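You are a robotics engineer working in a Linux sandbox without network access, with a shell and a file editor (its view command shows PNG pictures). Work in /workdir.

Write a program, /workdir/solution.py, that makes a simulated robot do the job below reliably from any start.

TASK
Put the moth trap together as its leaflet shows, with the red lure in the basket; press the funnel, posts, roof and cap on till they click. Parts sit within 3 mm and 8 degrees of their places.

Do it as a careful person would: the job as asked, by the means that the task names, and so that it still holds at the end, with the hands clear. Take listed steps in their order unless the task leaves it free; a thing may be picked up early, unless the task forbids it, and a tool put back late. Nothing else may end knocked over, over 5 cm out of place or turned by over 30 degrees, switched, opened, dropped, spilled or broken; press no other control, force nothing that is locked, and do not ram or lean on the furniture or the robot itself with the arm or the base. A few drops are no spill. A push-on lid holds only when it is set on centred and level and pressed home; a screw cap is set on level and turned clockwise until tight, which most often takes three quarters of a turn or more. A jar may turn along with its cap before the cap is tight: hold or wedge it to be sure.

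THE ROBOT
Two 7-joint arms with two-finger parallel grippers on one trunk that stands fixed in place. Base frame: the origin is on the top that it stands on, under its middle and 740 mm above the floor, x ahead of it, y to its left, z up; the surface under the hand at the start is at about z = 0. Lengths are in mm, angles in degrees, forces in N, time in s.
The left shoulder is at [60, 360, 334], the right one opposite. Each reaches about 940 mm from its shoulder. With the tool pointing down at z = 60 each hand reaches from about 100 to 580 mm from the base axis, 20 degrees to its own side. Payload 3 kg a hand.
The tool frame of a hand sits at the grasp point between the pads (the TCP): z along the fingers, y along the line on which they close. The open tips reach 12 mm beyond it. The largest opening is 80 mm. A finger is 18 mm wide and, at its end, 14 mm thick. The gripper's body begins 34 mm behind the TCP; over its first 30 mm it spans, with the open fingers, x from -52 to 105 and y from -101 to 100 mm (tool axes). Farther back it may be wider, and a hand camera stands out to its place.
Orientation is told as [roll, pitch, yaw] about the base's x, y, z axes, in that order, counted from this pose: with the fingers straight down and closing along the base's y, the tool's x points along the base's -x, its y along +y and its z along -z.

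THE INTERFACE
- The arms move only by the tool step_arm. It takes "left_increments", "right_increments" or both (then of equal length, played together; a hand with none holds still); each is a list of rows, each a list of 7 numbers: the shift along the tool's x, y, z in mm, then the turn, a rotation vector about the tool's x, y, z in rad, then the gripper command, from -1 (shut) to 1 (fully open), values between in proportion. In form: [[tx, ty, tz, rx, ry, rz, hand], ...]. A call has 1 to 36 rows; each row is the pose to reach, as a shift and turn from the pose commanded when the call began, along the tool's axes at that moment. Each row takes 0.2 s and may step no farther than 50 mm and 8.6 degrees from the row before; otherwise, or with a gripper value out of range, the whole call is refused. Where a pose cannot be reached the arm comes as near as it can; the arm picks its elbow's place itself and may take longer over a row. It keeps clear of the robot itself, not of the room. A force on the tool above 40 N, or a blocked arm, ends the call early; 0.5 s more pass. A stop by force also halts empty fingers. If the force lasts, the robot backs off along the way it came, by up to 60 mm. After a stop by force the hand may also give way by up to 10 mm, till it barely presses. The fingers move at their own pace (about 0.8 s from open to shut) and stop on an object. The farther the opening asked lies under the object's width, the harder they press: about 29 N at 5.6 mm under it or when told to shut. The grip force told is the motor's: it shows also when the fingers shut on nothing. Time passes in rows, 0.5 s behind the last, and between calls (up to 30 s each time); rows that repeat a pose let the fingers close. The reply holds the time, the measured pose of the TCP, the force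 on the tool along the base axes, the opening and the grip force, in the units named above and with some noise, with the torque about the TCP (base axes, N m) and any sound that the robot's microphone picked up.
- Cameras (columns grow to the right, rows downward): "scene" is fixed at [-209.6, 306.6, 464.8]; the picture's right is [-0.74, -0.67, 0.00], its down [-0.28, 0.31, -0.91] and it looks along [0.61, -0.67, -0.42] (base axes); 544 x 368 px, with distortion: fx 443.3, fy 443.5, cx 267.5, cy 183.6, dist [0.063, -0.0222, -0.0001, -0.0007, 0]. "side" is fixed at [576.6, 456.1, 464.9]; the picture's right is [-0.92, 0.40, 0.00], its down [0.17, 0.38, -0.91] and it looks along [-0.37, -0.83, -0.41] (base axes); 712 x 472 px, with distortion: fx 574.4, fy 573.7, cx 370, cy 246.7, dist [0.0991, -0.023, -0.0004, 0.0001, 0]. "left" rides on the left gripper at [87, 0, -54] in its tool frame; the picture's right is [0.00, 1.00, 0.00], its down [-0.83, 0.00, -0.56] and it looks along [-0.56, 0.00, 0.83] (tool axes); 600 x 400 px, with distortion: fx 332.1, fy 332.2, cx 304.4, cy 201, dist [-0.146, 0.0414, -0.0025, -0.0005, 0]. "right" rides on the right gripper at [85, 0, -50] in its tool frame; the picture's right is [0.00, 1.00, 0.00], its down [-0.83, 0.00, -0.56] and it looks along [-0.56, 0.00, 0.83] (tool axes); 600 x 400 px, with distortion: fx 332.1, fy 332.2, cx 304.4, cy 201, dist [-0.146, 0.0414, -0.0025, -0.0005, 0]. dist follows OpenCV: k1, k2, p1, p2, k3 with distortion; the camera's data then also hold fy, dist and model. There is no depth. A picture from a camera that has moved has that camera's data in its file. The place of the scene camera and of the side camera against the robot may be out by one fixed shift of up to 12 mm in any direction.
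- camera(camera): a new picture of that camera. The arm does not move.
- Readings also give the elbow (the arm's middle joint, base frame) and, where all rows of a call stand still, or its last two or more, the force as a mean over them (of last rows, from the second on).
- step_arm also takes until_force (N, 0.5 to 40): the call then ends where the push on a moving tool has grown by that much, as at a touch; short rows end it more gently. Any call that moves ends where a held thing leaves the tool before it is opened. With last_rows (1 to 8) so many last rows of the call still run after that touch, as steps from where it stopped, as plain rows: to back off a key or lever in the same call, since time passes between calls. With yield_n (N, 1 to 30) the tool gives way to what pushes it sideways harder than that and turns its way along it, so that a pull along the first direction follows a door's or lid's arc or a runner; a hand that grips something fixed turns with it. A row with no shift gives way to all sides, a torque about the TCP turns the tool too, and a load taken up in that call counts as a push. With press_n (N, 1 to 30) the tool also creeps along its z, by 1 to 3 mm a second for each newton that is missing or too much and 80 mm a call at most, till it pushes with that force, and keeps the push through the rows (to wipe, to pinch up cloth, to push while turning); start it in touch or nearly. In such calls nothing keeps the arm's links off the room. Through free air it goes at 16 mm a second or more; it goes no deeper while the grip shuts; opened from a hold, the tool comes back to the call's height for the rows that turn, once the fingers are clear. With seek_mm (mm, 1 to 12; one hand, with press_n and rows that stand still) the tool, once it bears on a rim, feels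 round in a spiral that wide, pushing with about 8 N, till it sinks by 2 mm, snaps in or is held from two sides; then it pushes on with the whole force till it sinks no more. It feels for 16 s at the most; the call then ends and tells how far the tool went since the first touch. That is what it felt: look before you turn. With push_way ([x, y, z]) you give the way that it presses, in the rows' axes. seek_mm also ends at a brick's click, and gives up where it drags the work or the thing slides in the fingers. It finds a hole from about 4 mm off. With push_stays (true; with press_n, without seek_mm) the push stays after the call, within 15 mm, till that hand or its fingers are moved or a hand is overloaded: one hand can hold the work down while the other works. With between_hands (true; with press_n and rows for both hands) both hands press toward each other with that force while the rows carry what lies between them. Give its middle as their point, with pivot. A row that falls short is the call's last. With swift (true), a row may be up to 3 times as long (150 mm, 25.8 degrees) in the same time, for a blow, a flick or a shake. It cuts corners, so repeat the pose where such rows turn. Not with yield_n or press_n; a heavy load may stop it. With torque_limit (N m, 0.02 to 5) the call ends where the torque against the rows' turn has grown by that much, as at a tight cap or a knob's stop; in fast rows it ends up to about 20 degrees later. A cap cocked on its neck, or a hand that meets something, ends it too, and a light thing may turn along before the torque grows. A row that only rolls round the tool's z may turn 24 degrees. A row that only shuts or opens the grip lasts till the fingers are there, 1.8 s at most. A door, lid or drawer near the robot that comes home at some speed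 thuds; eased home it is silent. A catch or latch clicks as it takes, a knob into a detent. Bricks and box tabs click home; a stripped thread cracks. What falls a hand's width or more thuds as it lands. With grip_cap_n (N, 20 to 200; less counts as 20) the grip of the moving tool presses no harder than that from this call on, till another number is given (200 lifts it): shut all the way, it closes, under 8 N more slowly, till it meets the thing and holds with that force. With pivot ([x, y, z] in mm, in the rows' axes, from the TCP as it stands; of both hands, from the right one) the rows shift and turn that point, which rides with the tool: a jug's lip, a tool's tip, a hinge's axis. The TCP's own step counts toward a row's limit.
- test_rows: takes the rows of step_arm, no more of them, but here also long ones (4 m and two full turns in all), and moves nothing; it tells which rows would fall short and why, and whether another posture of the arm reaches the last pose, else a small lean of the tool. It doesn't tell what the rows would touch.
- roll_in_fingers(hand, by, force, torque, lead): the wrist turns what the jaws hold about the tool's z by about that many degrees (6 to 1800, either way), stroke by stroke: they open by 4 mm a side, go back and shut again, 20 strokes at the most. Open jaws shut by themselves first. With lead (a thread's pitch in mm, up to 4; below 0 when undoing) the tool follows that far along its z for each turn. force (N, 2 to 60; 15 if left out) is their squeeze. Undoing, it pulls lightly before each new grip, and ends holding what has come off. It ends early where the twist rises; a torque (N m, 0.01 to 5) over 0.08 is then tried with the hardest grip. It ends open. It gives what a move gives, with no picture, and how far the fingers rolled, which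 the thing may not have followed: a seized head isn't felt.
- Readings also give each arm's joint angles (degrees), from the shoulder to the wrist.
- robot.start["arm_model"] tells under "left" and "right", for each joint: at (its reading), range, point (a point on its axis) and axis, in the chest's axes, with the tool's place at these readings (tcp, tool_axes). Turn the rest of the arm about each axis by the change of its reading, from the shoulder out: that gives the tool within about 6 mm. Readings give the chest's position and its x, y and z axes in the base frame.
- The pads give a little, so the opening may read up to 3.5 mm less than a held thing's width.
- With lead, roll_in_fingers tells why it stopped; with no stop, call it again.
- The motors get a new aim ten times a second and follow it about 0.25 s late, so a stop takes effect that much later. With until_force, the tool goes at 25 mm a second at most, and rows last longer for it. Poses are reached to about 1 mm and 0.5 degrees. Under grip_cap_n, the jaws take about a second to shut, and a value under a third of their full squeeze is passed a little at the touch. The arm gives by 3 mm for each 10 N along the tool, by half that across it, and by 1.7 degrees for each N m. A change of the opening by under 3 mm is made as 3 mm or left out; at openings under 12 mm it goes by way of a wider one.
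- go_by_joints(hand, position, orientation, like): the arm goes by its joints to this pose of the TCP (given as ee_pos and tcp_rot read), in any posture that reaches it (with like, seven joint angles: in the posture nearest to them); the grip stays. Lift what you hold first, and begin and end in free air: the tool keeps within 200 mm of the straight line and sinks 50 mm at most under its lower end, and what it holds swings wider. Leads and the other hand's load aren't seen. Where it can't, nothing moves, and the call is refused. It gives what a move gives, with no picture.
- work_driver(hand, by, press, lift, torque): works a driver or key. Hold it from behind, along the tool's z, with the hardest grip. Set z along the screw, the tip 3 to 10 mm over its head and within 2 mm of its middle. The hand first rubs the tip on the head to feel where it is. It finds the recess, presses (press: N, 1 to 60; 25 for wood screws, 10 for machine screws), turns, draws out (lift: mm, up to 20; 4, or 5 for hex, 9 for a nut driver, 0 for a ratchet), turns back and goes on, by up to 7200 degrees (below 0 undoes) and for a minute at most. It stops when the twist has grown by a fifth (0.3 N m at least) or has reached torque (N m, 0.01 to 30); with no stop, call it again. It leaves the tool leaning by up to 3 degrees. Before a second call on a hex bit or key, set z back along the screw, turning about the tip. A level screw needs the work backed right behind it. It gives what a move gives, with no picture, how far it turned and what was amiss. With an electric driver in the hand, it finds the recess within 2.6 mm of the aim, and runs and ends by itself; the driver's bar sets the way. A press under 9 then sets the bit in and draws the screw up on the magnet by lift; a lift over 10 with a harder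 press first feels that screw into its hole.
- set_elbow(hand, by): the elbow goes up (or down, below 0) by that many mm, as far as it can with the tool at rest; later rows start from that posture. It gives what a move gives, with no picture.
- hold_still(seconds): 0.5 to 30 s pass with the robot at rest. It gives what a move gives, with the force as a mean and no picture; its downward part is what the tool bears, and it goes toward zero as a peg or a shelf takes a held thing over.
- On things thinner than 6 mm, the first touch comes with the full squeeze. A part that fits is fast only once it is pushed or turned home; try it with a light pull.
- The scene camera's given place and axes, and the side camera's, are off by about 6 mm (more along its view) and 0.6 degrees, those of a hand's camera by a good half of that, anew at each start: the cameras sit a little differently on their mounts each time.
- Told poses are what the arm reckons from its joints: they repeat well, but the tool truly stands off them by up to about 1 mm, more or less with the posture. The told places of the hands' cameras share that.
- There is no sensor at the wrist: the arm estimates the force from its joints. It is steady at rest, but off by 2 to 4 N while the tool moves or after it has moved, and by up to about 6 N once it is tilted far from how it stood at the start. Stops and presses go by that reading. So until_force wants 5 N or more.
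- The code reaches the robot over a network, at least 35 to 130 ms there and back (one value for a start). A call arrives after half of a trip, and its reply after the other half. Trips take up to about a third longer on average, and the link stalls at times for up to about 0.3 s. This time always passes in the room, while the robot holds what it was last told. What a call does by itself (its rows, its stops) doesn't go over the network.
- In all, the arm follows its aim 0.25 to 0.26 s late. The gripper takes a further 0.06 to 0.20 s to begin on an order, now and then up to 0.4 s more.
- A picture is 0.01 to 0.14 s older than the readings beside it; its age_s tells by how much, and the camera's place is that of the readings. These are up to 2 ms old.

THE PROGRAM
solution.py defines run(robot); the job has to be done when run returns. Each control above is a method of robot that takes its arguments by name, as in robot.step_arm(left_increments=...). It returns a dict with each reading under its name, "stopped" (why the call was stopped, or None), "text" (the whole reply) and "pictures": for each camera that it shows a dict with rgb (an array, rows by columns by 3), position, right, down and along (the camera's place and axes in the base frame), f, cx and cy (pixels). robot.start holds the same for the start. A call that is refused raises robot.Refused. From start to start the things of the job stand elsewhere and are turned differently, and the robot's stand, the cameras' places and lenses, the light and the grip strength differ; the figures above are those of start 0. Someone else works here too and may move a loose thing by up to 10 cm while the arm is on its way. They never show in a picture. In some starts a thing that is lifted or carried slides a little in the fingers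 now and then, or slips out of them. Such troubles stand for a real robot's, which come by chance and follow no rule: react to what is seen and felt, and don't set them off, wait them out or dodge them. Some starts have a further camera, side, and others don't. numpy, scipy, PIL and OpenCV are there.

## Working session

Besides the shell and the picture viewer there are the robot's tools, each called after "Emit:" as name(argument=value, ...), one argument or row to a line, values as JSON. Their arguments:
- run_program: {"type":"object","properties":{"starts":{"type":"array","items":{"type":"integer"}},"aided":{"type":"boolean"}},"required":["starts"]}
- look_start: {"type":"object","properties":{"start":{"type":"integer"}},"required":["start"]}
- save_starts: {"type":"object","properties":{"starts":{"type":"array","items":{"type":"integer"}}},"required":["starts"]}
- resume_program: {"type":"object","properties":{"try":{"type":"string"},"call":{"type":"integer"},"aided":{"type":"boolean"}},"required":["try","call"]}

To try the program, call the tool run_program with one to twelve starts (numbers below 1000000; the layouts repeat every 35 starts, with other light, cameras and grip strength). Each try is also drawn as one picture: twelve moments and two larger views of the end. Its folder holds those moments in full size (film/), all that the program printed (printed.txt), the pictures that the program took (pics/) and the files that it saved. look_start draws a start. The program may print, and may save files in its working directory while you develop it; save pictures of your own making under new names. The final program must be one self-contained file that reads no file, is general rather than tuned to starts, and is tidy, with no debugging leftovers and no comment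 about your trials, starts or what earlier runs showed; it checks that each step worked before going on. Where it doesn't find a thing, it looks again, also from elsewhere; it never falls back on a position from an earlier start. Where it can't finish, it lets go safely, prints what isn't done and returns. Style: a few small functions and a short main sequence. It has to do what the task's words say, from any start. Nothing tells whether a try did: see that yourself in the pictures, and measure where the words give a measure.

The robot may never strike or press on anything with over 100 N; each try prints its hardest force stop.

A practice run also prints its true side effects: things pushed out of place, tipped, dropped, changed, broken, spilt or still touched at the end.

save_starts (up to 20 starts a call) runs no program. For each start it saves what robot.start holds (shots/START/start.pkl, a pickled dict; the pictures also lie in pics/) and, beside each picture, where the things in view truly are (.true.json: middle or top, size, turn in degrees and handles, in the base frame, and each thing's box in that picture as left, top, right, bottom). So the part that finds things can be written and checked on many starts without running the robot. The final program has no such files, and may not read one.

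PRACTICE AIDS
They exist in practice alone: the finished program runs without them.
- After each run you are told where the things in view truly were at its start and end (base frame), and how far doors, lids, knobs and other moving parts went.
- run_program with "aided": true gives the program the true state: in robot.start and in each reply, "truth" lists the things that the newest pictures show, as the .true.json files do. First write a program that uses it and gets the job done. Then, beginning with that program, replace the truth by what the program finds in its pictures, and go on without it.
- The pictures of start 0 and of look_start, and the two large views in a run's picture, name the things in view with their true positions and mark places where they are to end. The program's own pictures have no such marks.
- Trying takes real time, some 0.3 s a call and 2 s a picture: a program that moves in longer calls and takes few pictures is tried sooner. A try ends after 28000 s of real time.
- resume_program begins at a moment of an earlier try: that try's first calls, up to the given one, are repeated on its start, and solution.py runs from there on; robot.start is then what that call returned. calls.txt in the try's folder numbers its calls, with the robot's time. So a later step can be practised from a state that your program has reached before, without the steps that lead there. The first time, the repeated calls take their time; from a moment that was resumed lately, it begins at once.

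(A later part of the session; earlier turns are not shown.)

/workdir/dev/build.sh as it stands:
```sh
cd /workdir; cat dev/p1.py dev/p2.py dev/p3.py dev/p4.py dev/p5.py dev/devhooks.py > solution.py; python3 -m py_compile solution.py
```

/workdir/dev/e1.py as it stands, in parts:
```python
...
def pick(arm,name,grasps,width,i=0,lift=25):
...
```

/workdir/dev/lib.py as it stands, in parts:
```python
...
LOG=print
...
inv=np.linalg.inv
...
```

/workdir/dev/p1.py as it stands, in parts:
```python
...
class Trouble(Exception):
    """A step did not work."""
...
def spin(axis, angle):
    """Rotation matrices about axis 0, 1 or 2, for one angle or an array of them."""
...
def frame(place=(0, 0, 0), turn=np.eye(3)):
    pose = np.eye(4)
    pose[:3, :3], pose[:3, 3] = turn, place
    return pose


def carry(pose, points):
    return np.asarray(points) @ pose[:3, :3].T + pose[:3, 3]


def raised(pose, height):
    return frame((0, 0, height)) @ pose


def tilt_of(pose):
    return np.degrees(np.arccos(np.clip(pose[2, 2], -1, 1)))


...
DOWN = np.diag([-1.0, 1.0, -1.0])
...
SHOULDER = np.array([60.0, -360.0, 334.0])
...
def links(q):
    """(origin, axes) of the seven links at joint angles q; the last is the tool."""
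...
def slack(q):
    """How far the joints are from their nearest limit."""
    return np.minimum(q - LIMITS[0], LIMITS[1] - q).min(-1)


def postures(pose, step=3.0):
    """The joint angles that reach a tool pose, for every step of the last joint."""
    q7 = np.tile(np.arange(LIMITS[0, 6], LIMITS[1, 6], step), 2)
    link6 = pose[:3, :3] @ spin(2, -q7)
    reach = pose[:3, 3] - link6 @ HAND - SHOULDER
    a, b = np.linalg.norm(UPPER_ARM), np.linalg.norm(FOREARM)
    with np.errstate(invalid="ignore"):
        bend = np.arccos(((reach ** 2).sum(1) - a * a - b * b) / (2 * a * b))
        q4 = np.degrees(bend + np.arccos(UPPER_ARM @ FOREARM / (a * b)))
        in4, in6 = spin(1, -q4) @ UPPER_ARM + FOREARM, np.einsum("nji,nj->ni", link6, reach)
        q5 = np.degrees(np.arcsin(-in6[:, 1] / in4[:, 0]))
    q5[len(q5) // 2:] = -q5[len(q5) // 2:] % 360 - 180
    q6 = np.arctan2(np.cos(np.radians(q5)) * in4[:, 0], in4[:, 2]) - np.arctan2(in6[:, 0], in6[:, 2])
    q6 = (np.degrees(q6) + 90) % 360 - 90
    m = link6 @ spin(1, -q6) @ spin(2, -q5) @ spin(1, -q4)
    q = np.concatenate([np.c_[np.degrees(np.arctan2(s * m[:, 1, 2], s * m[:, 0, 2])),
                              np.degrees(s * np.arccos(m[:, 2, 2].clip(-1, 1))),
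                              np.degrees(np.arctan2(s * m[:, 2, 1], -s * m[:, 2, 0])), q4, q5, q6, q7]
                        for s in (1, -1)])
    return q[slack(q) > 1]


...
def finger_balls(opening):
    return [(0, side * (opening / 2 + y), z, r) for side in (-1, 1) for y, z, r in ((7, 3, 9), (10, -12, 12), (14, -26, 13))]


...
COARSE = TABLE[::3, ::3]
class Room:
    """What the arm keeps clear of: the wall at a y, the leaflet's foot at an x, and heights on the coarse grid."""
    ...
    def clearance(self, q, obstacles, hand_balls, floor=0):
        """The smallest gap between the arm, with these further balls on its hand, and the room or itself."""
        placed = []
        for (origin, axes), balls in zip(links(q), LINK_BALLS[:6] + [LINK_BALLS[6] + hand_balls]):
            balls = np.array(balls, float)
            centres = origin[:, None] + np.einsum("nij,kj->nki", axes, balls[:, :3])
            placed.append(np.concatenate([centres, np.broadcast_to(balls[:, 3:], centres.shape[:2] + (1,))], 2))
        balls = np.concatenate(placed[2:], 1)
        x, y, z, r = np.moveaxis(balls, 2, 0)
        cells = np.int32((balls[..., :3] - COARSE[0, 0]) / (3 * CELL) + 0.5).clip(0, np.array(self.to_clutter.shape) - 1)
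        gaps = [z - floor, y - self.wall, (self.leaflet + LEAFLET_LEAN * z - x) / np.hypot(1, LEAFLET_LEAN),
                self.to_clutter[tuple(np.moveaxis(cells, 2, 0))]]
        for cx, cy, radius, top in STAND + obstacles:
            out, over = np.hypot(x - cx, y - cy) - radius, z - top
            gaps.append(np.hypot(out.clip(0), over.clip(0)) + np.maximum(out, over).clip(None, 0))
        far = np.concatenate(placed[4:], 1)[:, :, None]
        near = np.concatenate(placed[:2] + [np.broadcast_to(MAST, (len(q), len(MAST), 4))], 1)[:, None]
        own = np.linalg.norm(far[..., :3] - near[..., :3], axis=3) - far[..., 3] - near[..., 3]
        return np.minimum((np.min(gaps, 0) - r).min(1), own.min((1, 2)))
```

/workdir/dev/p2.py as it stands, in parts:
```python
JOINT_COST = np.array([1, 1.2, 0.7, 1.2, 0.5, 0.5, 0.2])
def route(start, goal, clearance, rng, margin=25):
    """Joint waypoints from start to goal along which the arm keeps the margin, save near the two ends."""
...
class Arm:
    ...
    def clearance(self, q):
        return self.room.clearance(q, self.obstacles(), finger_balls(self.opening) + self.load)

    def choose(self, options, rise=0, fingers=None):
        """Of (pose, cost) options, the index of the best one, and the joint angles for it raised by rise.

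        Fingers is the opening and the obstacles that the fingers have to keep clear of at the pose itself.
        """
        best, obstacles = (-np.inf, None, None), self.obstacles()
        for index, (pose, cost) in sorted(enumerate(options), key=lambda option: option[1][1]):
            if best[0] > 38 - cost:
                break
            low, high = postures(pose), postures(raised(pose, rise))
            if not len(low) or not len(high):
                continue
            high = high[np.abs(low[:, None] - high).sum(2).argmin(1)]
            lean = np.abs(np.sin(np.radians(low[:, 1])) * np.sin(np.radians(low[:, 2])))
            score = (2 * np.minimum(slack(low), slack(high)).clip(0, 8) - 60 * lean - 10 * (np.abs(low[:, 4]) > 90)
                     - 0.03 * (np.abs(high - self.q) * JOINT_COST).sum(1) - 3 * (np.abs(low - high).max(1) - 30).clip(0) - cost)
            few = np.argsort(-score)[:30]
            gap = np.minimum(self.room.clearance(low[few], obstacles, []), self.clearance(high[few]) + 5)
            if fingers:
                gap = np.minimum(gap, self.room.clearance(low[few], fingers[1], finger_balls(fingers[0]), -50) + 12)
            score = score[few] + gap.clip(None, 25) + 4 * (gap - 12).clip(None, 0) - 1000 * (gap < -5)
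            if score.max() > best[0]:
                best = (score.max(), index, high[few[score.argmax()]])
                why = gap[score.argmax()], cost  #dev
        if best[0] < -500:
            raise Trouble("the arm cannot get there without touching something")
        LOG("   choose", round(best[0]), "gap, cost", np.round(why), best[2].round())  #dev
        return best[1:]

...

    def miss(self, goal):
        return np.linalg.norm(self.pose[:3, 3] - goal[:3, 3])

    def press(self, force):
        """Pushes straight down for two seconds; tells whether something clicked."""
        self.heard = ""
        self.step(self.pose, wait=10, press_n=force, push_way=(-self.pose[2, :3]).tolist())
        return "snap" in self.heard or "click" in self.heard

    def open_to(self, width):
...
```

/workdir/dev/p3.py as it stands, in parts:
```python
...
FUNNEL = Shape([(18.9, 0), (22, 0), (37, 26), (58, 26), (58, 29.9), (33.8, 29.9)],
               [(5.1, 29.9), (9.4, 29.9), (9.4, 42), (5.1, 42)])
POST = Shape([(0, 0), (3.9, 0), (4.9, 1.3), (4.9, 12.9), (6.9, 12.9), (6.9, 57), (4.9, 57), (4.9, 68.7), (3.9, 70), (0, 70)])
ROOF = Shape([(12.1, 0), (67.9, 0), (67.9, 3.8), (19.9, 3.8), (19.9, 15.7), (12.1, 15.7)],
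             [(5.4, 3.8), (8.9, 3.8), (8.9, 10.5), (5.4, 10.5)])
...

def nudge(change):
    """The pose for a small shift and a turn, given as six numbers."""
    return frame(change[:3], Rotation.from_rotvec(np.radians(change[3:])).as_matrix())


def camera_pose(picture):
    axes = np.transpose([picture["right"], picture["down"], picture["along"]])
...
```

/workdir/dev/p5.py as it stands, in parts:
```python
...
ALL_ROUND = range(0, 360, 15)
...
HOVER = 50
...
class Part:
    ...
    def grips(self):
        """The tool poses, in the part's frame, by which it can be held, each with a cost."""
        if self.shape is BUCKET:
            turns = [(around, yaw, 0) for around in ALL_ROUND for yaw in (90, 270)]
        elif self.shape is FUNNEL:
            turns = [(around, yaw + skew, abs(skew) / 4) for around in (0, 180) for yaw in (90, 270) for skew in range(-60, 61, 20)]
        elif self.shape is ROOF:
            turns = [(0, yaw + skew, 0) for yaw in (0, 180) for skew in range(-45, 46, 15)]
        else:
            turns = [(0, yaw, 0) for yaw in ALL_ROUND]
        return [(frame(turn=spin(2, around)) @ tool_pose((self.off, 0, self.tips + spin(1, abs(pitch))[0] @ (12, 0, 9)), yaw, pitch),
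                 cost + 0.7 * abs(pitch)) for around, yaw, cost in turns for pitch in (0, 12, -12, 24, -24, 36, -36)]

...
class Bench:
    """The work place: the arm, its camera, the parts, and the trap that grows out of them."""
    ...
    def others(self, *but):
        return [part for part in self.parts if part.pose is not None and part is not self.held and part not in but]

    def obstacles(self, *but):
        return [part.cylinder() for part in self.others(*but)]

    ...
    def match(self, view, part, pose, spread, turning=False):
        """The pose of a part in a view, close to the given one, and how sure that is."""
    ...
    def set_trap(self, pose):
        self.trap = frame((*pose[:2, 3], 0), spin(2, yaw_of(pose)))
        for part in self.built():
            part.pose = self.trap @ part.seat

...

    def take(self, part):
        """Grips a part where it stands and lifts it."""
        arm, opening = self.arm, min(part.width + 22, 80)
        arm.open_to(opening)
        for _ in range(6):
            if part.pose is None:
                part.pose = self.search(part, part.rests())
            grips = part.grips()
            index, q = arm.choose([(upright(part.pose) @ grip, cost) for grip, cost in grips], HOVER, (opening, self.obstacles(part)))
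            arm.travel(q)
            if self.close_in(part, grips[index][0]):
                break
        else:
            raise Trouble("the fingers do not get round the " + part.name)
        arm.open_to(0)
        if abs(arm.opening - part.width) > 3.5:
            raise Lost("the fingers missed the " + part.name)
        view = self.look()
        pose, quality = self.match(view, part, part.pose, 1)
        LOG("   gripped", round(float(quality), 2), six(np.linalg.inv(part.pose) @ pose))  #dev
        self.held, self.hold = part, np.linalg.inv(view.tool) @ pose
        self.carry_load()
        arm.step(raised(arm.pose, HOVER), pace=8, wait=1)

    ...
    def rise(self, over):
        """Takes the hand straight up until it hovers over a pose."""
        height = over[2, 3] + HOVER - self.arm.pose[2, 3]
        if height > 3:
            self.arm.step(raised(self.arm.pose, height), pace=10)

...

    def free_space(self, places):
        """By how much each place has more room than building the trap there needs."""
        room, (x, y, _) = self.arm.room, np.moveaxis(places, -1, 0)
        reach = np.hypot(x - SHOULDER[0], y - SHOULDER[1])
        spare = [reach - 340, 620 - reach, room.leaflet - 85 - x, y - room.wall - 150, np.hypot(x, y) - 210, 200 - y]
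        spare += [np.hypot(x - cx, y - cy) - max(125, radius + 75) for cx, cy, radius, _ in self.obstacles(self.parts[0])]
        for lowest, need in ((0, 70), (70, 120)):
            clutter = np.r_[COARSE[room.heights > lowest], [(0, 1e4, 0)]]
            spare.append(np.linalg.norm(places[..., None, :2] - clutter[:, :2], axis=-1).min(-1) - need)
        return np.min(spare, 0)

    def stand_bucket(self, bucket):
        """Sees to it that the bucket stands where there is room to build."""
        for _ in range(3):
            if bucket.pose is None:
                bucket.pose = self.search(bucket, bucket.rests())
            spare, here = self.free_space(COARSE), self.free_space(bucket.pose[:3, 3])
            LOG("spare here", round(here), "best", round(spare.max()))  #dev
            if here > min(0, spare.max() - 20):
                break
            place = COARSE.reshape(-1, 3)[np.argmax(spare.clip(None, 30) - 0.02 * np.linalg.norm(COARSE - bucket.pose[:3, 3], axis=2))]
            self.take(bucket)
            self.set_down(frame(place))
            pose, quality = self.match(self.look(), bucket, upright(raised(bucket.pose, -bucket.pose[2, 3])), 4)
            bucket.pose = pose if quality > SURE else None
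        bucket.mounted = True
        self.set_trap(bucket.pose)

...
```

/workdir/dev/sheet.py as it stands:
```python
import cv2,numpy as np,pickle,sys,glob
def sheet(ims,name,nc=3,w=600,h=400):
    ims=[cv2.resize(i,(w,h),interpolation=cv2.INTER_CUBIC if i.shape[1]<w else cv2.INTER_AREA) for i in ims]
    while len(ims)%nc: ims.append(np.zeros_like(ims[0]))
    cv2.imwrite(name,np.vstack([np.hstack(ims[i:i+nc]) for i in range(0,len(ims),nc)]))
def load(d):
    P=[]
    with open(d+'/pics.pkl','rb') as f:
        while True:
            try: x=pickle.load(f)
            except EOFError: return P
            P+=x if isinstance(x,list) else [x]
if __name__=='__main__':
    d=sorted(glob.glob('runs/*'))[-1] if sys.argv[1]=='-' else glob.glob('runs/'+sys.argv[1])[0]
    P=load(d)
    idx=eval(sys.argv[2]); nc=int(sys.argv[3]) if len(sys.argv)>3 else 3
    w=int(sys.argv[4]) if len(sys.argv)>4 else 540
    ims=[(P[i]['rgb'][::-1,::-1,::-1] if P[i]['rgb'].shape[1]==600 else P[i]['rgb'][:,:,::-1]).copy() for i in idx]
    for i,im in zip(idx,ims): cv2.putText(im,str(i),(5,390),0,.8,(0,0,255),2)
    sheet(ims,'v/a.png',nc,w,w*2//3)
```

View /workdir/v/a.png

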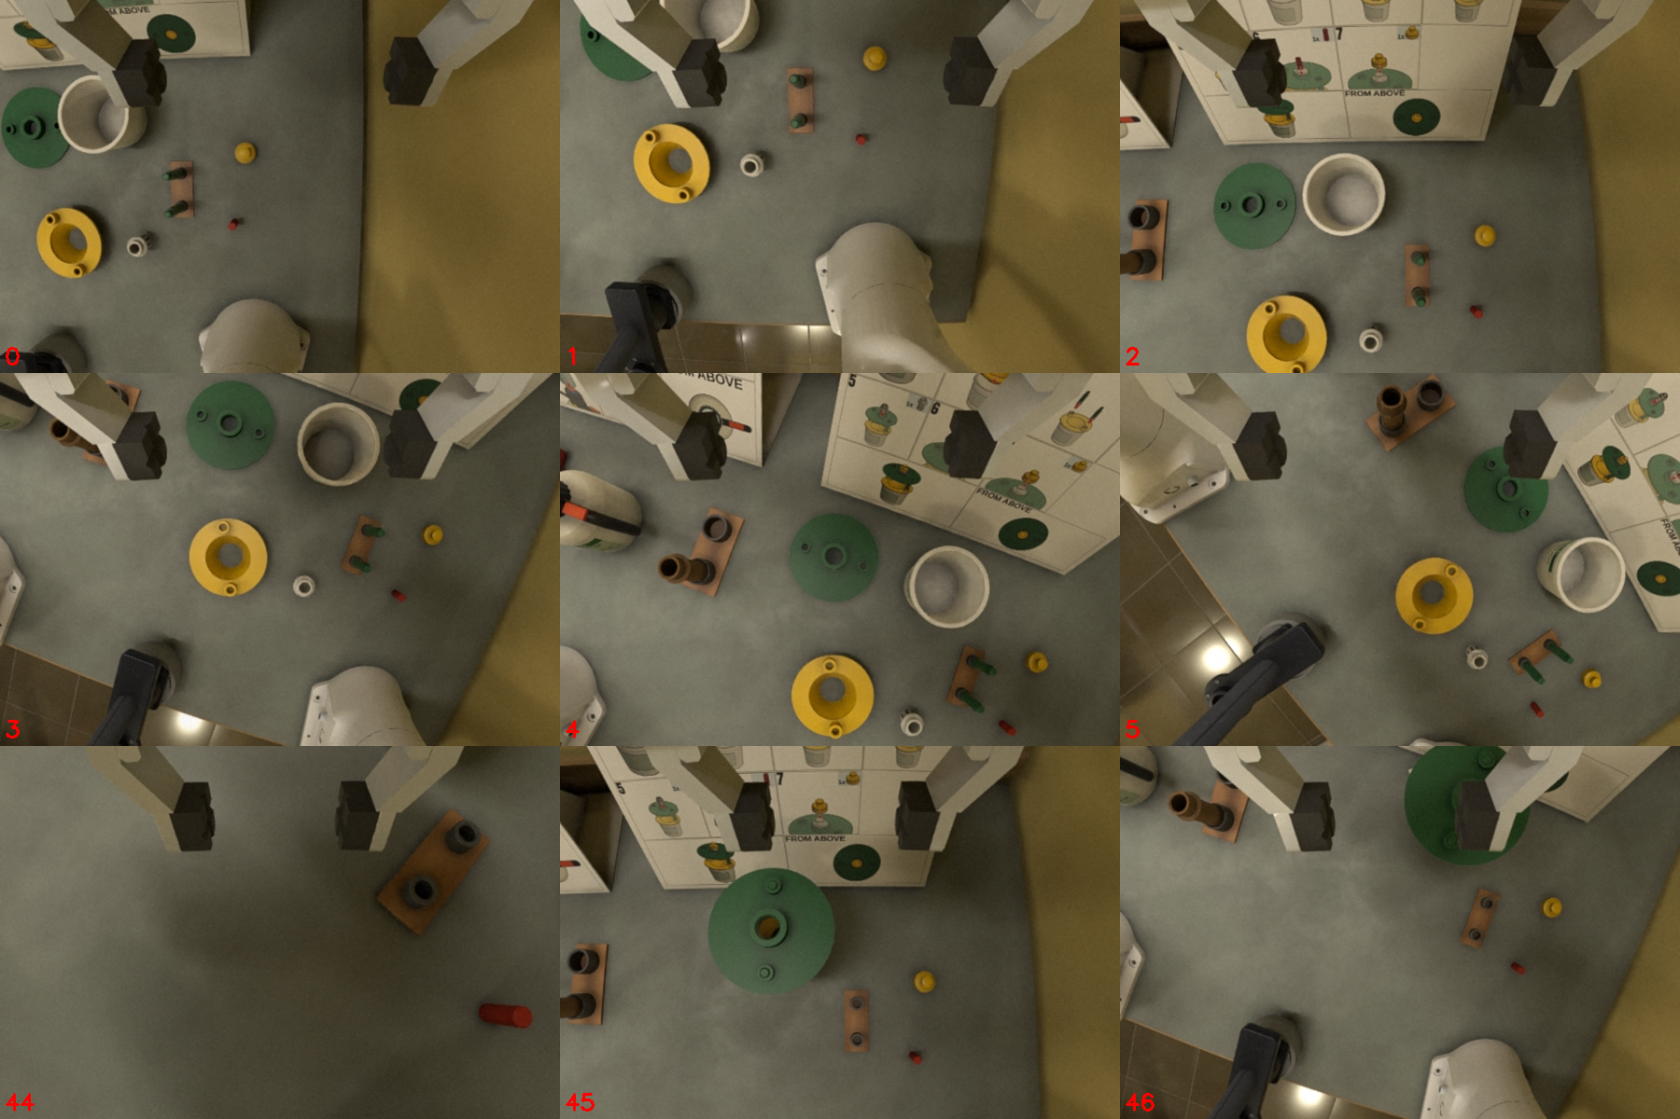

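```bash
cd /workdir
python3 - <<'E'
s=open('dev/p1.py').read()
s=s.replace('''def postures(pose, step=3.0):''','''def dexterity(q):
    """How far the arm is from a singular posture, where it neither moves nor feels well."""
    origins, axes = zip(*links(q))
    origins, axes = np.array(origins)[[0, 0, 0, 3, 4, 4, 6]], np.array([m[..., 2 - joint % 2] for joint, m in enumerate(axes)])
    jacobian = np.concatenate([np.cross(axes, origins[-1] - origins) / 300, axes], -1)
    return np.linalg.svd(np.moveaxis(jacobian, 0, -1), compute_uv=False)[..., -1]


def postures(pose, step=3.0):''')
s=s.replace("own.min((1, 2)))","own.min((1, 2)) - 10)")
open('dev/p1.py','w').write(s)
s=open('dev/p2.py').read()
a=s.index("    def choose(self"); b=s.index("    def miss(self")
s=s[:a]+'''    def rate(self, pose, rise=0, fingers=None):
        """What it costs to work at a tool pose, and the joint angles for that pose raised by rise.

        Fingers is the opening and the obstacles that the fingers have to keep clear of at the pose itself.
        """
        low, high = postures(pose), postures(raised(pose, rise))
        if not len(low) or not len(high):
            return np.inf, None
        high = high[np.abs(low[:, None] - high).sum(2).argmin(1)]
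        lean = np.abs(np.sin(np.radians(low[:, 1])) * np.sin(np.radians(low[:, 2])))
        cost = (2 * (8 - np.minimum(slack(low), slack(high))).clip(0) + 60 * lean + 20 * (np.abs(low[:, 4]) > 90)
                + 0.03 * (np.abs(high - self.q) * JOINT_COST).sum(1) + 3 * (np.abs(low - high).max(1) - 30).clip(0))
        few = np.argsort(cost)[:30]
        low, high, cost = low[few], high[few], cost[few]
        gap = np.minimum(self.room.clearance(low, self.obstacles(), []), self.clearance(high) + 5)
        if fingers:
            gap = np.minimum(gap, self.room.clearance(low, fingers[1], finger_balls(fingers[0]), -50) + 12)
        cost += 150 * (0.22 - dexterity(low)).clip(0) + 0.7 * (22 - gap).clip(0) + 4 * (10 - gap).clip(0)
        self.why = gap[cost.argmin()], dexterity(low)[cost.argmin()]  #dev
        return (cost.min(), high[cost.argmin()]) if gap[cost.argmin()] > -3 else (np.inf, None)

    def cheapest(self, options, rise=0, fingers=None):
        """Of (pose, cost) options, the whole cost of the best one, its index, and the joint angles over it."""
        best = (np.inf, None, None)
        for index, (pose, extra) in sorted(enumerate(options), key=lambda option: option[1][1]):
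            if best[0] > extra + 3:
                cost, q = self.rate(pose, rise, fingers)
                if cost + extra < best[0]:
                    best = (cost + extra, index, q)
                    self.best_why = self.why  #dev
        return best

    def approach(self, options, rise=0, fingers=None):
        """Goes over the best of these (pose, cost) options and tells its index."""
        cost, index, q = self.cheapest(options, rise, fingers)
        if q is None:
            raise Trouble("the arm cannot get there without touching something")
        LOG("   choose", round(cost), "gap, dex", np.round(self.best_why, 2).tolist(), q.round())  #dev
        self.travel(q)
        return index

    def travel(self, goal):
        """Goes to these joint angles, round whatever is in the way."""
        for margin in (20, 20, 20, 15, 15, 15, 10, 10, 10):
            waypoints = route(self.q, goal, self.clearance, self.rng, margin)
            if waypoints is not None and all(self.swing(q) for q in waypoints):
                return
        raise Trouble("the arm finds no way there")

    def swing(self, goal):
        """Turns the joints evenly to these angles; tells whether the arm has followed."""
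        pieces = 1 + int(np.abs((goal - self.q) * JOINT_COST).max() / 45)
        for q in np.linspace(self.q, goal, pieces + 1)[1:]:
            place, axes = links(q)[-1]
            angles = Rotation.from_matrix(axes @ DOWN).as_euler("xyz", degrees=True)
            try:
                self.take(self.robot.go_by_joints(hand="right", position=place.tolist(),
                                                  orientation=angles.tolist(), like=q.tolist()))
            except self.robot.Refused:
                LOG("   refused", q.round(), self.clearance(q[None]))  #dev
                between = np.linspace(self.q, q, 3 + min(33, int(np.abs(q - self.q).sum() / 7)))[1:]
                self.follow([frame(*links(step)[-1]) for step in between])
            if self.stopped:
                raise Trouble("the arm was stopped on its way")
            if max(np.linalg.norm(a[0] - b[0]) for a, b in zip(links(q), links(self.q))) > 50 or abs(q[4] - self.q[4]) > 60:
                LOG("   strayed", q.round())  #dev
                return False
        return True

    def follow(self, poses, **options):
        """Takes the tool through poses that lie close to each other, one in each row."""
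        changes = np.linalg.inv(self.pose) @ poses
        rows = np.c_[changes[:, :3, 3], Rotation.from_matrix(changes[:, :3, :3]).as_rotvec(), np.full(len(poses), self.grip)]
        self.take(self.robot.step_arm(right_increments=rows.tolist(), **options))

    def step(self, goal, pace=15, wait=0, **options):
        """Moves the tool straight to a pose, by pace mm a row, and stays for wait rows."""
        change = np.linalg.inv(self.pose) @ goal
        change = np.r_[change[:3, 3], Rotation.from_matrix(change[:3, :3]).as_rotvec(degrees=True)]
        count = 1 + int(max(np.linalg.norm(change[:3]) / pace, np.linalg.norm(change[3:]) / 6))
        shares = np.r_[np.linspace(0, 1, min(count, 36 - wait) + 1)[1:], np.ones(wait)]
        self.follow([self.pose @ nudge(share * change) for share in shares], **options)

'''+s[b:]
s=s.replace('''        """Pushes straight down for two seconds; tells whether something clicked."""
        self.heard = ""
        self.step(self.pose, wait=10, press_n=force, push_way=(-self.pose[2, :3]).tolist())
        return "snap" in self.heard or "click" in self.heard
''','''        """Pushes straight down for two seconds."""
        self.step(self.pose, wait=10, press_n=force, push_way=(-self.pose[2, :3]).tolist())

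    def clicked(self):
        return "snap" in self.heard or "click" in self.heard
''')
open('dev/p2.py','w').write(s)
s=open('dev/p3.py').read()
nud='''def nudge(change):
    """The pose for a small shift and a turn, given as six numbers."""
    return frame(change[:3], Rotation.from_rotvec(np.radians(change[3:])).as_matrix())


'''
s=s.replace(nud,''); open('dev/p3.py','w').write(s)
s=open('dev/p1.py').read()
s=s.replace("def carry(pose, points):",nud+"def carry(pose, points):"); open('dev/p1.py','w').write(s)
E
cat > dev/t12.py <<'E'
# offline planning study: python3 dev/t12.py mode layouts
from lib import *
import lib,re,pickle
lib.TRACE=lambda *a:None; lib.LOG=lambda *a:None
class R: start=pickle.load(open('shots/0/start.pkl','rb'))
def layouts():
    for blk in open('truth_all.txt').read().split('== ')[1:]:
        P={}
        for l in blk.split('\n')[1:]:
            m=re.match(r'\s+(.*?) \[(.*?)\] \[.*?\] ([-\d.]+)',l)
            if m: P.setdefault(m.group(1),[]).append((np.array(eval(m.group(2)),float),float(m.group(3))))
        yield int(blk.split()[0]),P
TN={'bucket':'trap bucket','funnel':'trap funnel','roof':'trap roof','basket':'lure basket','red lure':'red lure','first post':'roof post','second post':'roof post','cap':'basket cap'}
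def bench_of(P):
    b=Bench(R); posts=sorted(P['roof post'],key=lambda p:-p[0][0]); px,py=posts[1][0][:2]
    for q in b.parts:
        c,y=posts[q.name=='second post'] if q.shape is POST else P[TN[q.name]][0]
        q.pose=frame((c[0],c[1],4*(q.shape is POST)),spin(2,y))
    x,y,_=np.moveaxis(COARSE,2,0); H=np.zeros(x.shape)
    H[(np.abs(x-(px+66))<55)&(np.abs(y-(py+435))<28)]=50; H[np.hypot(x-px-41,y-py-435)<28]=120; H[np.hypot(x-px-66,y-py-620)<62]=210; H[(np.abs(x-px-26)<42)&(np.abs(y-py)<18)]=20
    b.arm.room=Room(py-285,px+233,H); b.arm.q=np.array([30.,0,0,140,0,45,0]); return b
if __name__=='__main__':
  for n,P in layouts():
    if len(sys.argv)>2 and n not in eval(sys.argv[2]): continue
    t0=time.time(); b=bench_of(P); bk=b.parts[0]; old=bk.pose[:3,3].copy(); out=[]
    if sys.argv[1]=='site':
        site=b.site(); 
        if np.linalg.norm(site-old)>1:
            c,g,q,_=b.plan_grip(bk); out.append('buc %.0f%s'%(c,'F'*int(abs(q[4])>90))); bk.pose=frame(site)
    bk.mounted=True; b.set_trap(bk.pose)
    for part in b.parts[1:]:
        b.arm.opening=min(80,part.width+22)
        c,g,q,pc=b.plan_grip(part)
        out.append('%s %s'%(part.name[:3],'NONE' if q is None else '%3.0f+%-3.0f p%-2.0f%s'%(c,pc,180-tilt_of(g),'F' if abs(q[4])>90 else ' ')))
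        part.mounted=True; b.set_trap(b.trap)
    print('%2d'%n,old[:2].astype(int),'->',bk.pose[:2,3].astype(int),'|'.join(out),'%.0fs'%(time.time()-t0),flush=True)
E
python3 - <<'E'
s=open('/workdir/dev/p5.py').read()
s=s.replace("cost + 0.7 * abs(pitch)) for around, yaw, cost in turns for pitch in (0, 12, -12, 24, -24, 36, -36)]","cost + 0.35 * abs(pitch)) for around, yaw, cost in turns for pitch in range(-60, 61, 12)]")
s=s.replace('''    def take(self, part):''','''    def goals(self, part, hold):
        """The turns in which a part may go on the trap, and the tool's pose for each."""
        turns = [frame(turn=spin(2, turn)) for turn in ((0, 180) if part.shape is ROOF else ALL_ROUND)]
        return [(turn, self.trap @ part.seat @ turn @ np.linalg.inv(hold)) for turn in turns]

    def plan_grip(self, part):
        """The grip that suits both picking a part up and putting it on the trap."""
        arm, fingers = self.arm, (min(part.width + 22, 80), self.obstacles(part))
        picks = [(*arm.rate(part.pose @ grip, HOVER, fingers), grip, extra) for grip, extra in part.grips()]
        best, placing = (np.inf, None, None, 0), {}
        for cost, q, grip, extra in sorted(picks, key=lambda pick: pick[0] + pick[3]):
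            if cost + extra + 3 > best[0] + best[3]:
                break
            kind = tuple(grip[:3, :3].round(2).flat if part.shape in (ROOF, FUNNEL) else grip[2].round(2))
            if kind not in placing:
                placing[kind] = arm.cheapest([(goal, 0) for _, goal in self.goals(part, np.linalg.inv(grip))], 40)[0] if self.trap is not None else 0
            if cost + extra + placing[kind] < best[0] + best[3]:
                best = (cost + extra, grip, q, placing[kind])
        return best

    def take(self, part):''')
open('/workdir/dev/p5.py','w').write(s)
E
export OMP_NUM_THREADS=1 OPENBLAS_NUM_THREADS=1; (python3 dev/t12.py stay "range(0,35,2)" > v/s1.txt 2>&1 &  python3 dev/t12.py stay "range(1,35,2)" > v/s2.txt 2>&1; wait); sort -n v/s1.txt v/s2.txt
```

```text
 0 [ 241 -199] -> [ 241 -199] fun  11+4   p24 |fir  14+2   p24 |sec  18+6   p36 |roo  11+6   p24 |bas  15+6   p24 |red  11+6   p24 |cap  24+4   p24  14s
 1 [ 329 -187] -> [ 329 -187] fun  21+3   p36 |fir  22+2   p48 |sec  32+4   p60 |roo   6+3   p12 |bas  25+3   p24 |red   9+3   p12 |cap  16+2   p36  12s
 2 [ 307 -203] -> [ 307 -203] fun   8+2   p12 |fir  22+2   p48 |sec  32+4   p60 |roo   7+4   p12 |bas  72+7   p48 |red  22+3   p24 |cap  71+4   p24F 11s
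 3 [ 409 -207] -> [ 409 -207] fun  13+3   p12 |fir  20+2   p36 |sec  21+3   p36 |roo   2+3   p0  |bas   7+2   p12 |red  28+3   p36 |cap  15+3   p24  12s
 4 [ 317 -159] -> [ 317 -159] fun   3+2   p0  |fir  16+3   p24 |sec  30+3   p48 |roo   7+3   p12 |bas   7+3   p12 |red   6+3   p12 |cap  27+4   p48  13s
 5 [252 -55] -> [252 -55] fun  29+3   p48 |fir  14+2   p24 |sec  18+2   p36 |roo   2+3   p0  |bas   6+3   p12 |red  16+4   p36 |cap   2+3   p0   12s
 6 [ 374 -164] -> [ 374 -164] fun   3+2   p0  |fir  22+2   p24 |sec  33+4   p48 |roo   3+3   p0  |bas  23+6   p48 |red   7+3   p12 |cap  17+2   p36  13s
 7 [ 182 -161] -> [ 182 -161] fun  11+6   p24 |fir  19+5   p36 |sec  22+2   p48 |roo  11+10  p24 |bas  14+4   p36 |red  16+5   p36 |cap  12+12  p24  15s
 8 [ 341 -143] -> [ 341 -143] fun   5+3   p0  |fir  16+3   p24 |sec  26+3   p60 |roo   2+3   p0  |bas   6+3   p12 |red  13+3   p12 |cap   7+3   p12  13s
 9 [ 241 -343] -> [ 241 -343] fun  18+10  p36 |fir  26+5   p60 |sec  18+3   p36 |roo  20+12  p36 |bas  31+7   p48 |red  15+12  p36 |cap  16+9   p36  13s
10 [ 388 -151] -> [ 388 -151] fun   7+2   p12 |fir  22+3   p24 |sec  17+2   p24 |roo   2+2   p0  |bas  22+6   p48 |red   7+3   p12 |cap  11+3   p24  13s
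11 [ 169 -180] -> [ 169 -180] fun  17+3   p36 |fir  14+3   p24 |sec  20+9   p48 |roo  22+3   p36 |bas  15+3   p36 |red  15+5   p36 |cap  15+3   p36  16s
12 [ 204 -224] -> [ 204 -224] fun  16+3   p36 |fir  21+3   p48 |sec  19+3   p36 |roo  21+5   p36 |bas  16+3   p36 |red  30+6   p36 |cap  15+3   p36  16s
13 [ 337 -145] -> [ 337 -145] fun   5+2   p0  |fir  16+3   p24 |sec  26+3   p60 |roo   2+3   p0  |bas  10+3   p0  |red  44+9   p36 |cap   3+2   p0   13s
14 [ 294 -440] -> [ 294 -440] fun  11+4   p24 |fir  14+5   p24 |sec  18+5   p36 |roo  12+5   p24 |bas  21+3   p36 |red  10+4   p24 |cap  10+4   p24  15s
15 [ 309 -150] -> [ 309 -150] fun   3+3   p0  |fir  15+3   p24 |sec  26+3   p60 |roo   7+3   p12 |bas  51+7   p36F|red   6+2   p12 |cap  10+3   p12  13s
16 [ 426 -153] -> [ 426 -153] fun   7+1   p12 |fir  12+2   p12 |sec  15+3   p24 |roo   2+2   p0  |bas  14+3   p24 |red  17+3   p36 |cap   7+3   p12  12s
17 [ 211 -136] -> [ 211 -136] fun  12+3   p24 |fir  16+4   p24 |sec  26+3   p48 |roo  10+4   p24 |bas  15+2   p36 |red  10+3   p24 |cap  10+3   p24  14s
18 [ 318 -191] -> [ 318 -191] fun   4+3   p0  |fir  15+3   p24 |sec  23+3   p48 |roo   7+3   p12 |bas  11+3   p24 |red  95+3   p12F|cap  41+3   p12  13s
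19 [ 412 -377] -> [ 412 -377] fun  11+3   p12 |fir  13+4   p12 |sec  15+2   p24 |roo   2+3   p0  |bas  48+5   p24F|red   2+3   p0  |cap   2+3   p0   12s
20 [ 339 -357] -> [ 339 -357] fun   7+4   p12 |fir  14+3   p24 |sec  17+3   p36 |roo  11+3   p24 |bas  11+3   p24 |red  11+3   p24 |cap  10+3   p24  14s
21 [ 372 -400] -> [ 372 -400] fun   9+5   p0  |fir  12+3   p12 |sec  15+5   p24 |roo   6+4   p12 |bas   8+5   p12 |red  24+5   p24 |cap  46+3   p24F 13s
22 [ 426 -231] -> [ 426 -231] fun   7+2   p12 |fir  46+3   p24F|sec  30+3   p48 |roo   2+2   p0  |bas  18+2   p36 |red  14+4   p36 |cap  31+3   p36  13s
23 [ 258 -380] -> [ 258 -380] fun  16+4   p36 |fir  17+3   p36 |sec  21+14  p48 |roo  22+9   p36 |bas  15+5   p36 |red  14+8   p36 |cap  16+5   p36  15s
24 [ 214 -136] -> [ 214 -136] fun  11+3   p24 |fir  14+3   p24 |sec  17+3   p24 |roo  11+4   p24 |bas  10+3   p24 |red  15+3   p24 |cap  15+3   p24  16s
25 [ 323 -263] -> [ 323 -263] fun   6+2   p12 |fir  17+3   p24 |sec  27+2   p48 |roo  12+4   p24 |bas  13+3   p24 |red  83+9   p36F|cap 134+7   p12F 13s
26 [ 266 -340] -> [ 266 -340] fun  17+3   p36 |fir  20+3   p48 |sec  17+4   p36 |roo  21+3   p36 |bas  15+3   p36 |red  14+5   p36 |cap  10+17  p24  17s
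27 [ 339 -390] -> [ 339 -390] fun   8+4   p12 |fir  12+3   p12 |sec  17+4   p36 |roo  12+4   p24 |bas  15+3   p36 |red  47+3   p24F|cap  26+6   p48  14s
28 [ 430 -243] -> [ 430 -243] fun   7+2   p12 |fir  30+3   p60 |sec  21+2   p24 |roo   3+2   p0  |bas   7+2   p12 |red  42+4   p36 |cap   7+3   p12  13s
29 [ 336 -383] -> [ 336 -383] fun   8+5   p12 |fir  12+3   p12 |sec  17+5   p36 |roo  11+3   p24 |bas  15+3   p36 |red  48+5   p24F|cap  10+3   p24  14s
30 [ 329 -145] -> [ 329 -145] fun   2+3   p0  |fir  16+3   p24 |sec  26+3   p60 |roo   2+3   p0  |bas  61+3   p12F|red   7+3   p12 |cap   9+3   p12  13s
31 [ 231 -206] -> [ 231 -206] fun  11+7   p24 |fir  18+3   p36 |sec  21+8   p48 |roo  11+11  p24 |bas  89+10  p24F|red  11+10  p24 |cap  15+9   p24  14s
32 [ 396 -216] -> [ 396 -216] fun  38+2   p48 |fir  26+3   p60 |sec  25+7   p36 |roo   2+3   p0  |bas  28+6   p48 |red  54+3   p24F|cap  22+2   p36  12s
33 [ 351 -148] -> [ 351 -148] fun  14+3   p24 |fir  18+3   p24 |sec  26+3   p60 |roo   3+3   p0  |bas  44+3   p12F|red   9+3   p12 |cap   6+3   p12  13s
34 [ 342 -211] -> [ 342 -211] fun   9+3   p12 |fir  26+3   p60 |sec  40+4   p60 |roo   7+2   p12 |bas  12+4   p24 |red  49+3   p12F|cap   9+2   p12  12s
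```

```bash
cd /workdir; python3 - <<'E'
s=open('/workdir/dev/p5.py').read()
a=s.index("    def free_space(self"); b=s.index("    def stand_bucket(self")
s=s[:a]+'''    def site(self):
        """The place near the bucket where the trap is in easy reach and leaves the hand room at the other parts."""
        room, bucket = self.arm.room, self.parts[0]
        places = np.r_[bucket.pose[None, :2, 3], COARSE[..., :2].reshape(-1, 2)]
        (x, y), reach = places.T, np.linalg.norm(places - SHOULDER[:2], axis=1)
        spare = [reach - 310, 600 - reach, room.leaflet - 85 - x, y - room.wall - 140, x - 190, 90 - y]
        for part in self.others(bucket):
            outward = part.pose[:2, 3] - SHOULDER[:2]
            leaning = max(0, 320 / np.linalg.norm(outward) - 1) * (part.shape.radius < 50)
            hand = np.linspace(0, 0.7 * leaning * outward, 8) + part.pose[:2, 3]
            need = max(100 if part.shape is POST else 125, part.shape.radius + 68)
            spare.append(np.linalg.norm(places[:, None] - hand, axis=2).min(1) - need)
        for lowest, need in ((0, 65), (70, 120)):
            clutter = np.r_[COARSE[room.heights > lowest], [(0, 1e4, 0)]]
            spare.append(np.linalg.norm(places[:, None] - clutter[:, :2], axis=2).min(1) - need)
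        way = np.linalg.norm(places - places[0], axis=1)
        self.spare = np.min(spare, 0)  #dev
        return np.r_[places[np.argmax(np.min(spare, 0).clip(None, 20) - 0.03 * way - 15 * (way > 0))], 0]

'''+s[b:]
open('/workdir/dev/p5.py','w').write(s)
E
sed -i "s/    bk.mounted=True; b.set_trap/    out.insert(0,'sp %.0f %.0f'%(b.spare[0],b.spare.max())) if sys.argv[1]=='site' else 0; bk.mounted=True; b.set_trap/" dev/t12.py
export OMP_NUM_THREADS=1 OPENBLAS_NUM_THREADS=1; (python3 dev/t12.py site "range(0,35,2)" > v/s1.txt 2>&1 &  python3 dev/t12.py site "range(1,35,2)" > v/s2.txt 2>&1; wait); sort -n v/s1.txt v/s2.txt
```

```text
 0 [ 241 -199] -> [ 360 -440] sp -68 0|buc 11|fun   2+4   p0  |fir  14+2   p24 |sec  18+5   p36 |roo   6+3   p12 |bas   7+3   p12 |red   6+3   p12 |cap  39+3   p24  16s
 1 [ 329 -187] -> [ 369 -170] sp -18 8|buc 6|fun  21+3   p36 |fir  21+3   p24 |sec  25+3   p48 |roo   2+3   p0  |bas  18+3   p36 |red  11+3   p24 |cap  16+3   p36  15s
 2 [ 307 -203] -> [ 387 -197] sp -76 -1|buc 6|fun   5+3   p0  |fir  22+3   p24 |sec  25+3   p36 |roo   2+3   p0  |bas  72+6   p48 |red  22+1   p24 |cap  27+5   p48  15s
 3 [ 409 -207] -> [ 423 -188] sp -11 17|buc 1|fun  13+2   p12 |fir  16+2   p12 |sec  18+4   p36 |roo   2+2   p0  |bas   7+1   p12 |red  26+3   p36 |cap  14+2   p0   16s
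 4 [ 317 -159] -> [ 288 -116] sp -28 27|buc 6|fun   3+2   p0  |fir  13+3   p12 |sec  19+4   p36 |roo   2+7   p0  |bas   7+3   p12 |red   6+3   p12 |cap  27+4   p48  16s
 5 [252 -55] -> [252 -55] sp 15 34|fun  29+3   p48 |fir  14+2   p24 |sec  18+2   p36 |roo   2+3   p0  |bas   6+3   p12 |red  16+4   p36 |cap   2+3   p0   12s
 6 [ 374 -164] -> [ 414 -143] sp -21 18|buc 1|fun   3+1   p0  |fir  14+3   p12 |sec  15+3   p24 |roo   3+2   p0  |bas  13+1   p12 |red   7+2   p12 |cap  17+3   p36  16s
 7 [ 182 -161] -> [ 243 -116] sp -77 -1|buc 14|fun   8+4   p12 |fir  19+3   p36 |sec  23+3   p48 |roo  15+3   p24 |bas   9+4   p12 |red  16+4   p36 |cap  10+3   p12  16s
 8 [ 341 -143] -> [ 306 -107] sp -13 19|buc 3|fun   5+2   p0  |fir  13+3   p12 |sec  19+3   p36 |roo   2+3   p0  |bas   6+3   p12 |red   2+3   p0  |cap   7+3   p12  16s
 9 [ 241 -343] -> [ 315 -170] sp -128 8|buc 26|fun  18+2   p36 |fir  14+2   p12 |sec  18+3   p24 |roo   7+4   p12 |bas  31+7   p48 |red   7+2   p12 |cap   7+3   p12  15s
10 [ 388 -151] -> [ 405 -134] sp -2 29|buc 1|fun   7+2   p12 |fir  11+2   p12 |sec  15+3   p24 |roo   2+2   p0  |bas  22+7   p48 |red   8+1   p12 |cap  10+3   p12  16s
11 [ 169 -180] -> [216  82] sp -100 7|buc 19|fun  13+3   p24 |fir  11+3   p12 |sec  15+3   p24 |roo   2+2   p0  |bas   7+2   p12 |red  13+3   p24 |cap   3+3   p0   16s
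12 [ 204 -224] -> [ 288 -125] sp -112 13|buc 21|fun   7+3   p12 |fir  13+2   p12 |sec  19+4   p36 |roo   6+3   p12 |bas   5+3   p12 |red   6+3   p12 |cap   7+3   p12  16s
13 [ 337 -145] -> [ 306 -116] sp -27 15|buc 3|fun   5+2   p0  |fir  15+2   p24 |sec  21+3   p36 |roo   2+4   p0  |bas   2+3   p0  |red   7+3   p12 |cap   3+3   p0   17s
14 [ 294 -440] -> [ 387 -422] sp -63 23|buc 13|fun   3+3   p0  |fir  16+2   p24 |sec  18+3   p36 |roo   2+7   p0  |bas  21+3   p36 |red   7+3   p12 |cap   2+6   p0   17s
15 [ 309 -150] -> [ 378 -125] sp -58 -1|buc 6|fun   3+2   p0  |fir  14+3   p12 |sec  15+2   p24 |roo   4+2   p0  |bas  24+3   p24 |red   6+3   p12 |cap  62+3   p24  16s
16 [ 426 -153] -> [ 426 -153] sp 10 13|fun   7+1   p12 |fir  12+2   p12 |sec  15+3   p24 |roo   2+2   p0  |bas  14+3   p24 |red  17+3   p36 |cap   7+3   p12  13s
17 [ 211 -136] -> [216 -80] sp -40 9|buc 8|fun   5+4   p0  |fir  14+2   p24 |sec  20+3   p48 |roo   8+4   p12 |bas  15+3   p36 |red   6+3   p12 |cap   6+3   p12  17s
18 [ 318 -191] -> [288 -98] sp -97 -11|buc 6|fun   9+3   p0  |fir  14+3   p24 |sec  18+4   p36 |roo   7+4   p12 |bas  11+3   p24 |red  39+4   p36 |cap   6+2   p12  16s
19 [ 412 -377] -> [216   1] sp -41 21|buc 4|fun  23+3   p24 |fir  11+2   p12 |sec  15+2   p24 |roo   7+3   p0  |bas  25+7   p48 |red   2+3   p0  |cap   2+3   p0   16s
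20 [ 339 -357] -> [ 396 -359] sp -31 27|buc 7|fun   2+3   p0  |fir  15+2   p24 |sec  17+4   p36 |roo   6+3   p12 |bas  11+3   p24 |red  11+3   p24 |cap   7+3   p12  17s
21 [ 372 -400] -> [ 288 -116] sp -22 26|buc 6|fun   9+2   p0  |fir  13+3   p12 |sec  19+4   p36 |roo   2+7   p0  |bas   6+3   p12 |red   6+3   p12 |cap  23+3   p36  18s
22 [ 426 -231] -> [ 414 -350] sp -25 28|buc 1|fun   7+3   p12 |fir  15+2   p24 |sec  17+3   p24 |roo   2+3   p0  |bas  15+2   p36 |red  14+3   p36 |cap  31+2   p36  16s
23 [ 258 -380] -> [261  46] sp -111 2|buc 22|fun  22+3   p24 |fir  11+2   p12 |sec  15+2   p24 |roo   2+2   p0  |bas   6+3   p12 |red   6+3   p12 |cap  11+2   p24  15s
24 [ 214 -136] -> [ 270 -107] sp -38 15|buc 9|fun   4+3   p0  |fir  12+2   p12 |sec  19+3   p36 |roo   7+2   p12 |bas   6+2   p12 |red   7+2   p12 |cap  15+3   p24  17s
25 [ 323 -263] -> [ 432 -233] sp -98 4|buc 7|fun   6+2   p12 |fir  15+2   p24 |sec  18+3   p36 |roo   2+2   p0  |bas  11+3   p12 |red  24+4   p36 |cap  43+3   p24F 16s
26 [ 266 -340] -> [ 369 -395] sp -103 6|buc 19|fun   3+4   p0  |fir  12+3   p12 |sec  15+4   p24 |roo   7+3   p12 |bas  12+4   p24 |red  11+3   p24 |cap  15+4   p12  16s
27 [ 339 -390] -> [ 396 -368] sp -29 27|buc 8|fun   3+3   p0  |fir  15+2   p24 |sec  17+5   p36 |roo   2+6   p0  |bas  15+3   p36 |red  43+4   p12F|cap  26+6   p48  16s
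28 [ 430 -243] -> [ 414 -143] sp -15 39|buc 1|fun   7+2   p12 |fir  14+2   p24 |sec  18+3   p36 |roo   3+2   p0  |bas   7+2   p12 |red  41+3   p24F|cap   7+3   p12  17s
29 [ 336 -383] -> [ 396 -377] sp -33 18|buc 8|fun   3+3   p0  |fir  13+3   p12 |sec  17+3   p24 |roo   2+6   p0  |bas  15+2   p36 |red  44+5   p24F|cap   4+5   p0   16s
30 [ 329 -145] -> [198 -71] sp -72 6|buc 4|fun   3+5   p0  |fir  11+2   p12 |sec  15+3   p24 |roo   7+3   p12 |bas  20+3   p36 |red   6+3   p12 |cap   9+3   p12  18s
31 [ 231 -206] -> [ 342 -494] sp -80 1|buc 14|fun   7+4   p12 |fir  18+3   p36 |sec  22+10  p48 |roo   6+4   p12 |bas  21+7   p48 |red  19+5   p36 |cap   6+4   p12  17s
32 [ 396 -216] -> [198   1] sp -38 6|buc 2|fun  38+4   p48 |fir  18+3   p36 |sec  21+4   p48 |roo   3+3   p0  |bas  28+8   p48 |red  23+5   p36 |cap  15+3   p36  16s
33 [ 351 -148] -> [ 396 -107] sp -38 31|buc 2|fun  14+3   p24 |fir  11+3   p12 |sec  15+3   p24 |roo   3+2   p0  |bas  24+7   p48 |red   7+2   p12 |cap   6+3   p12  16s
34 [ 342 -211] -> [ 387 -188] sp -38 -1|buc 6|fun   9+3   p12 |fir  21+3   p24 |sec  24+3   p48 |roo   3+2   p0  |bas  13+3   p12 |red  25+4   p36 |cap   8+2   p0   16s
```

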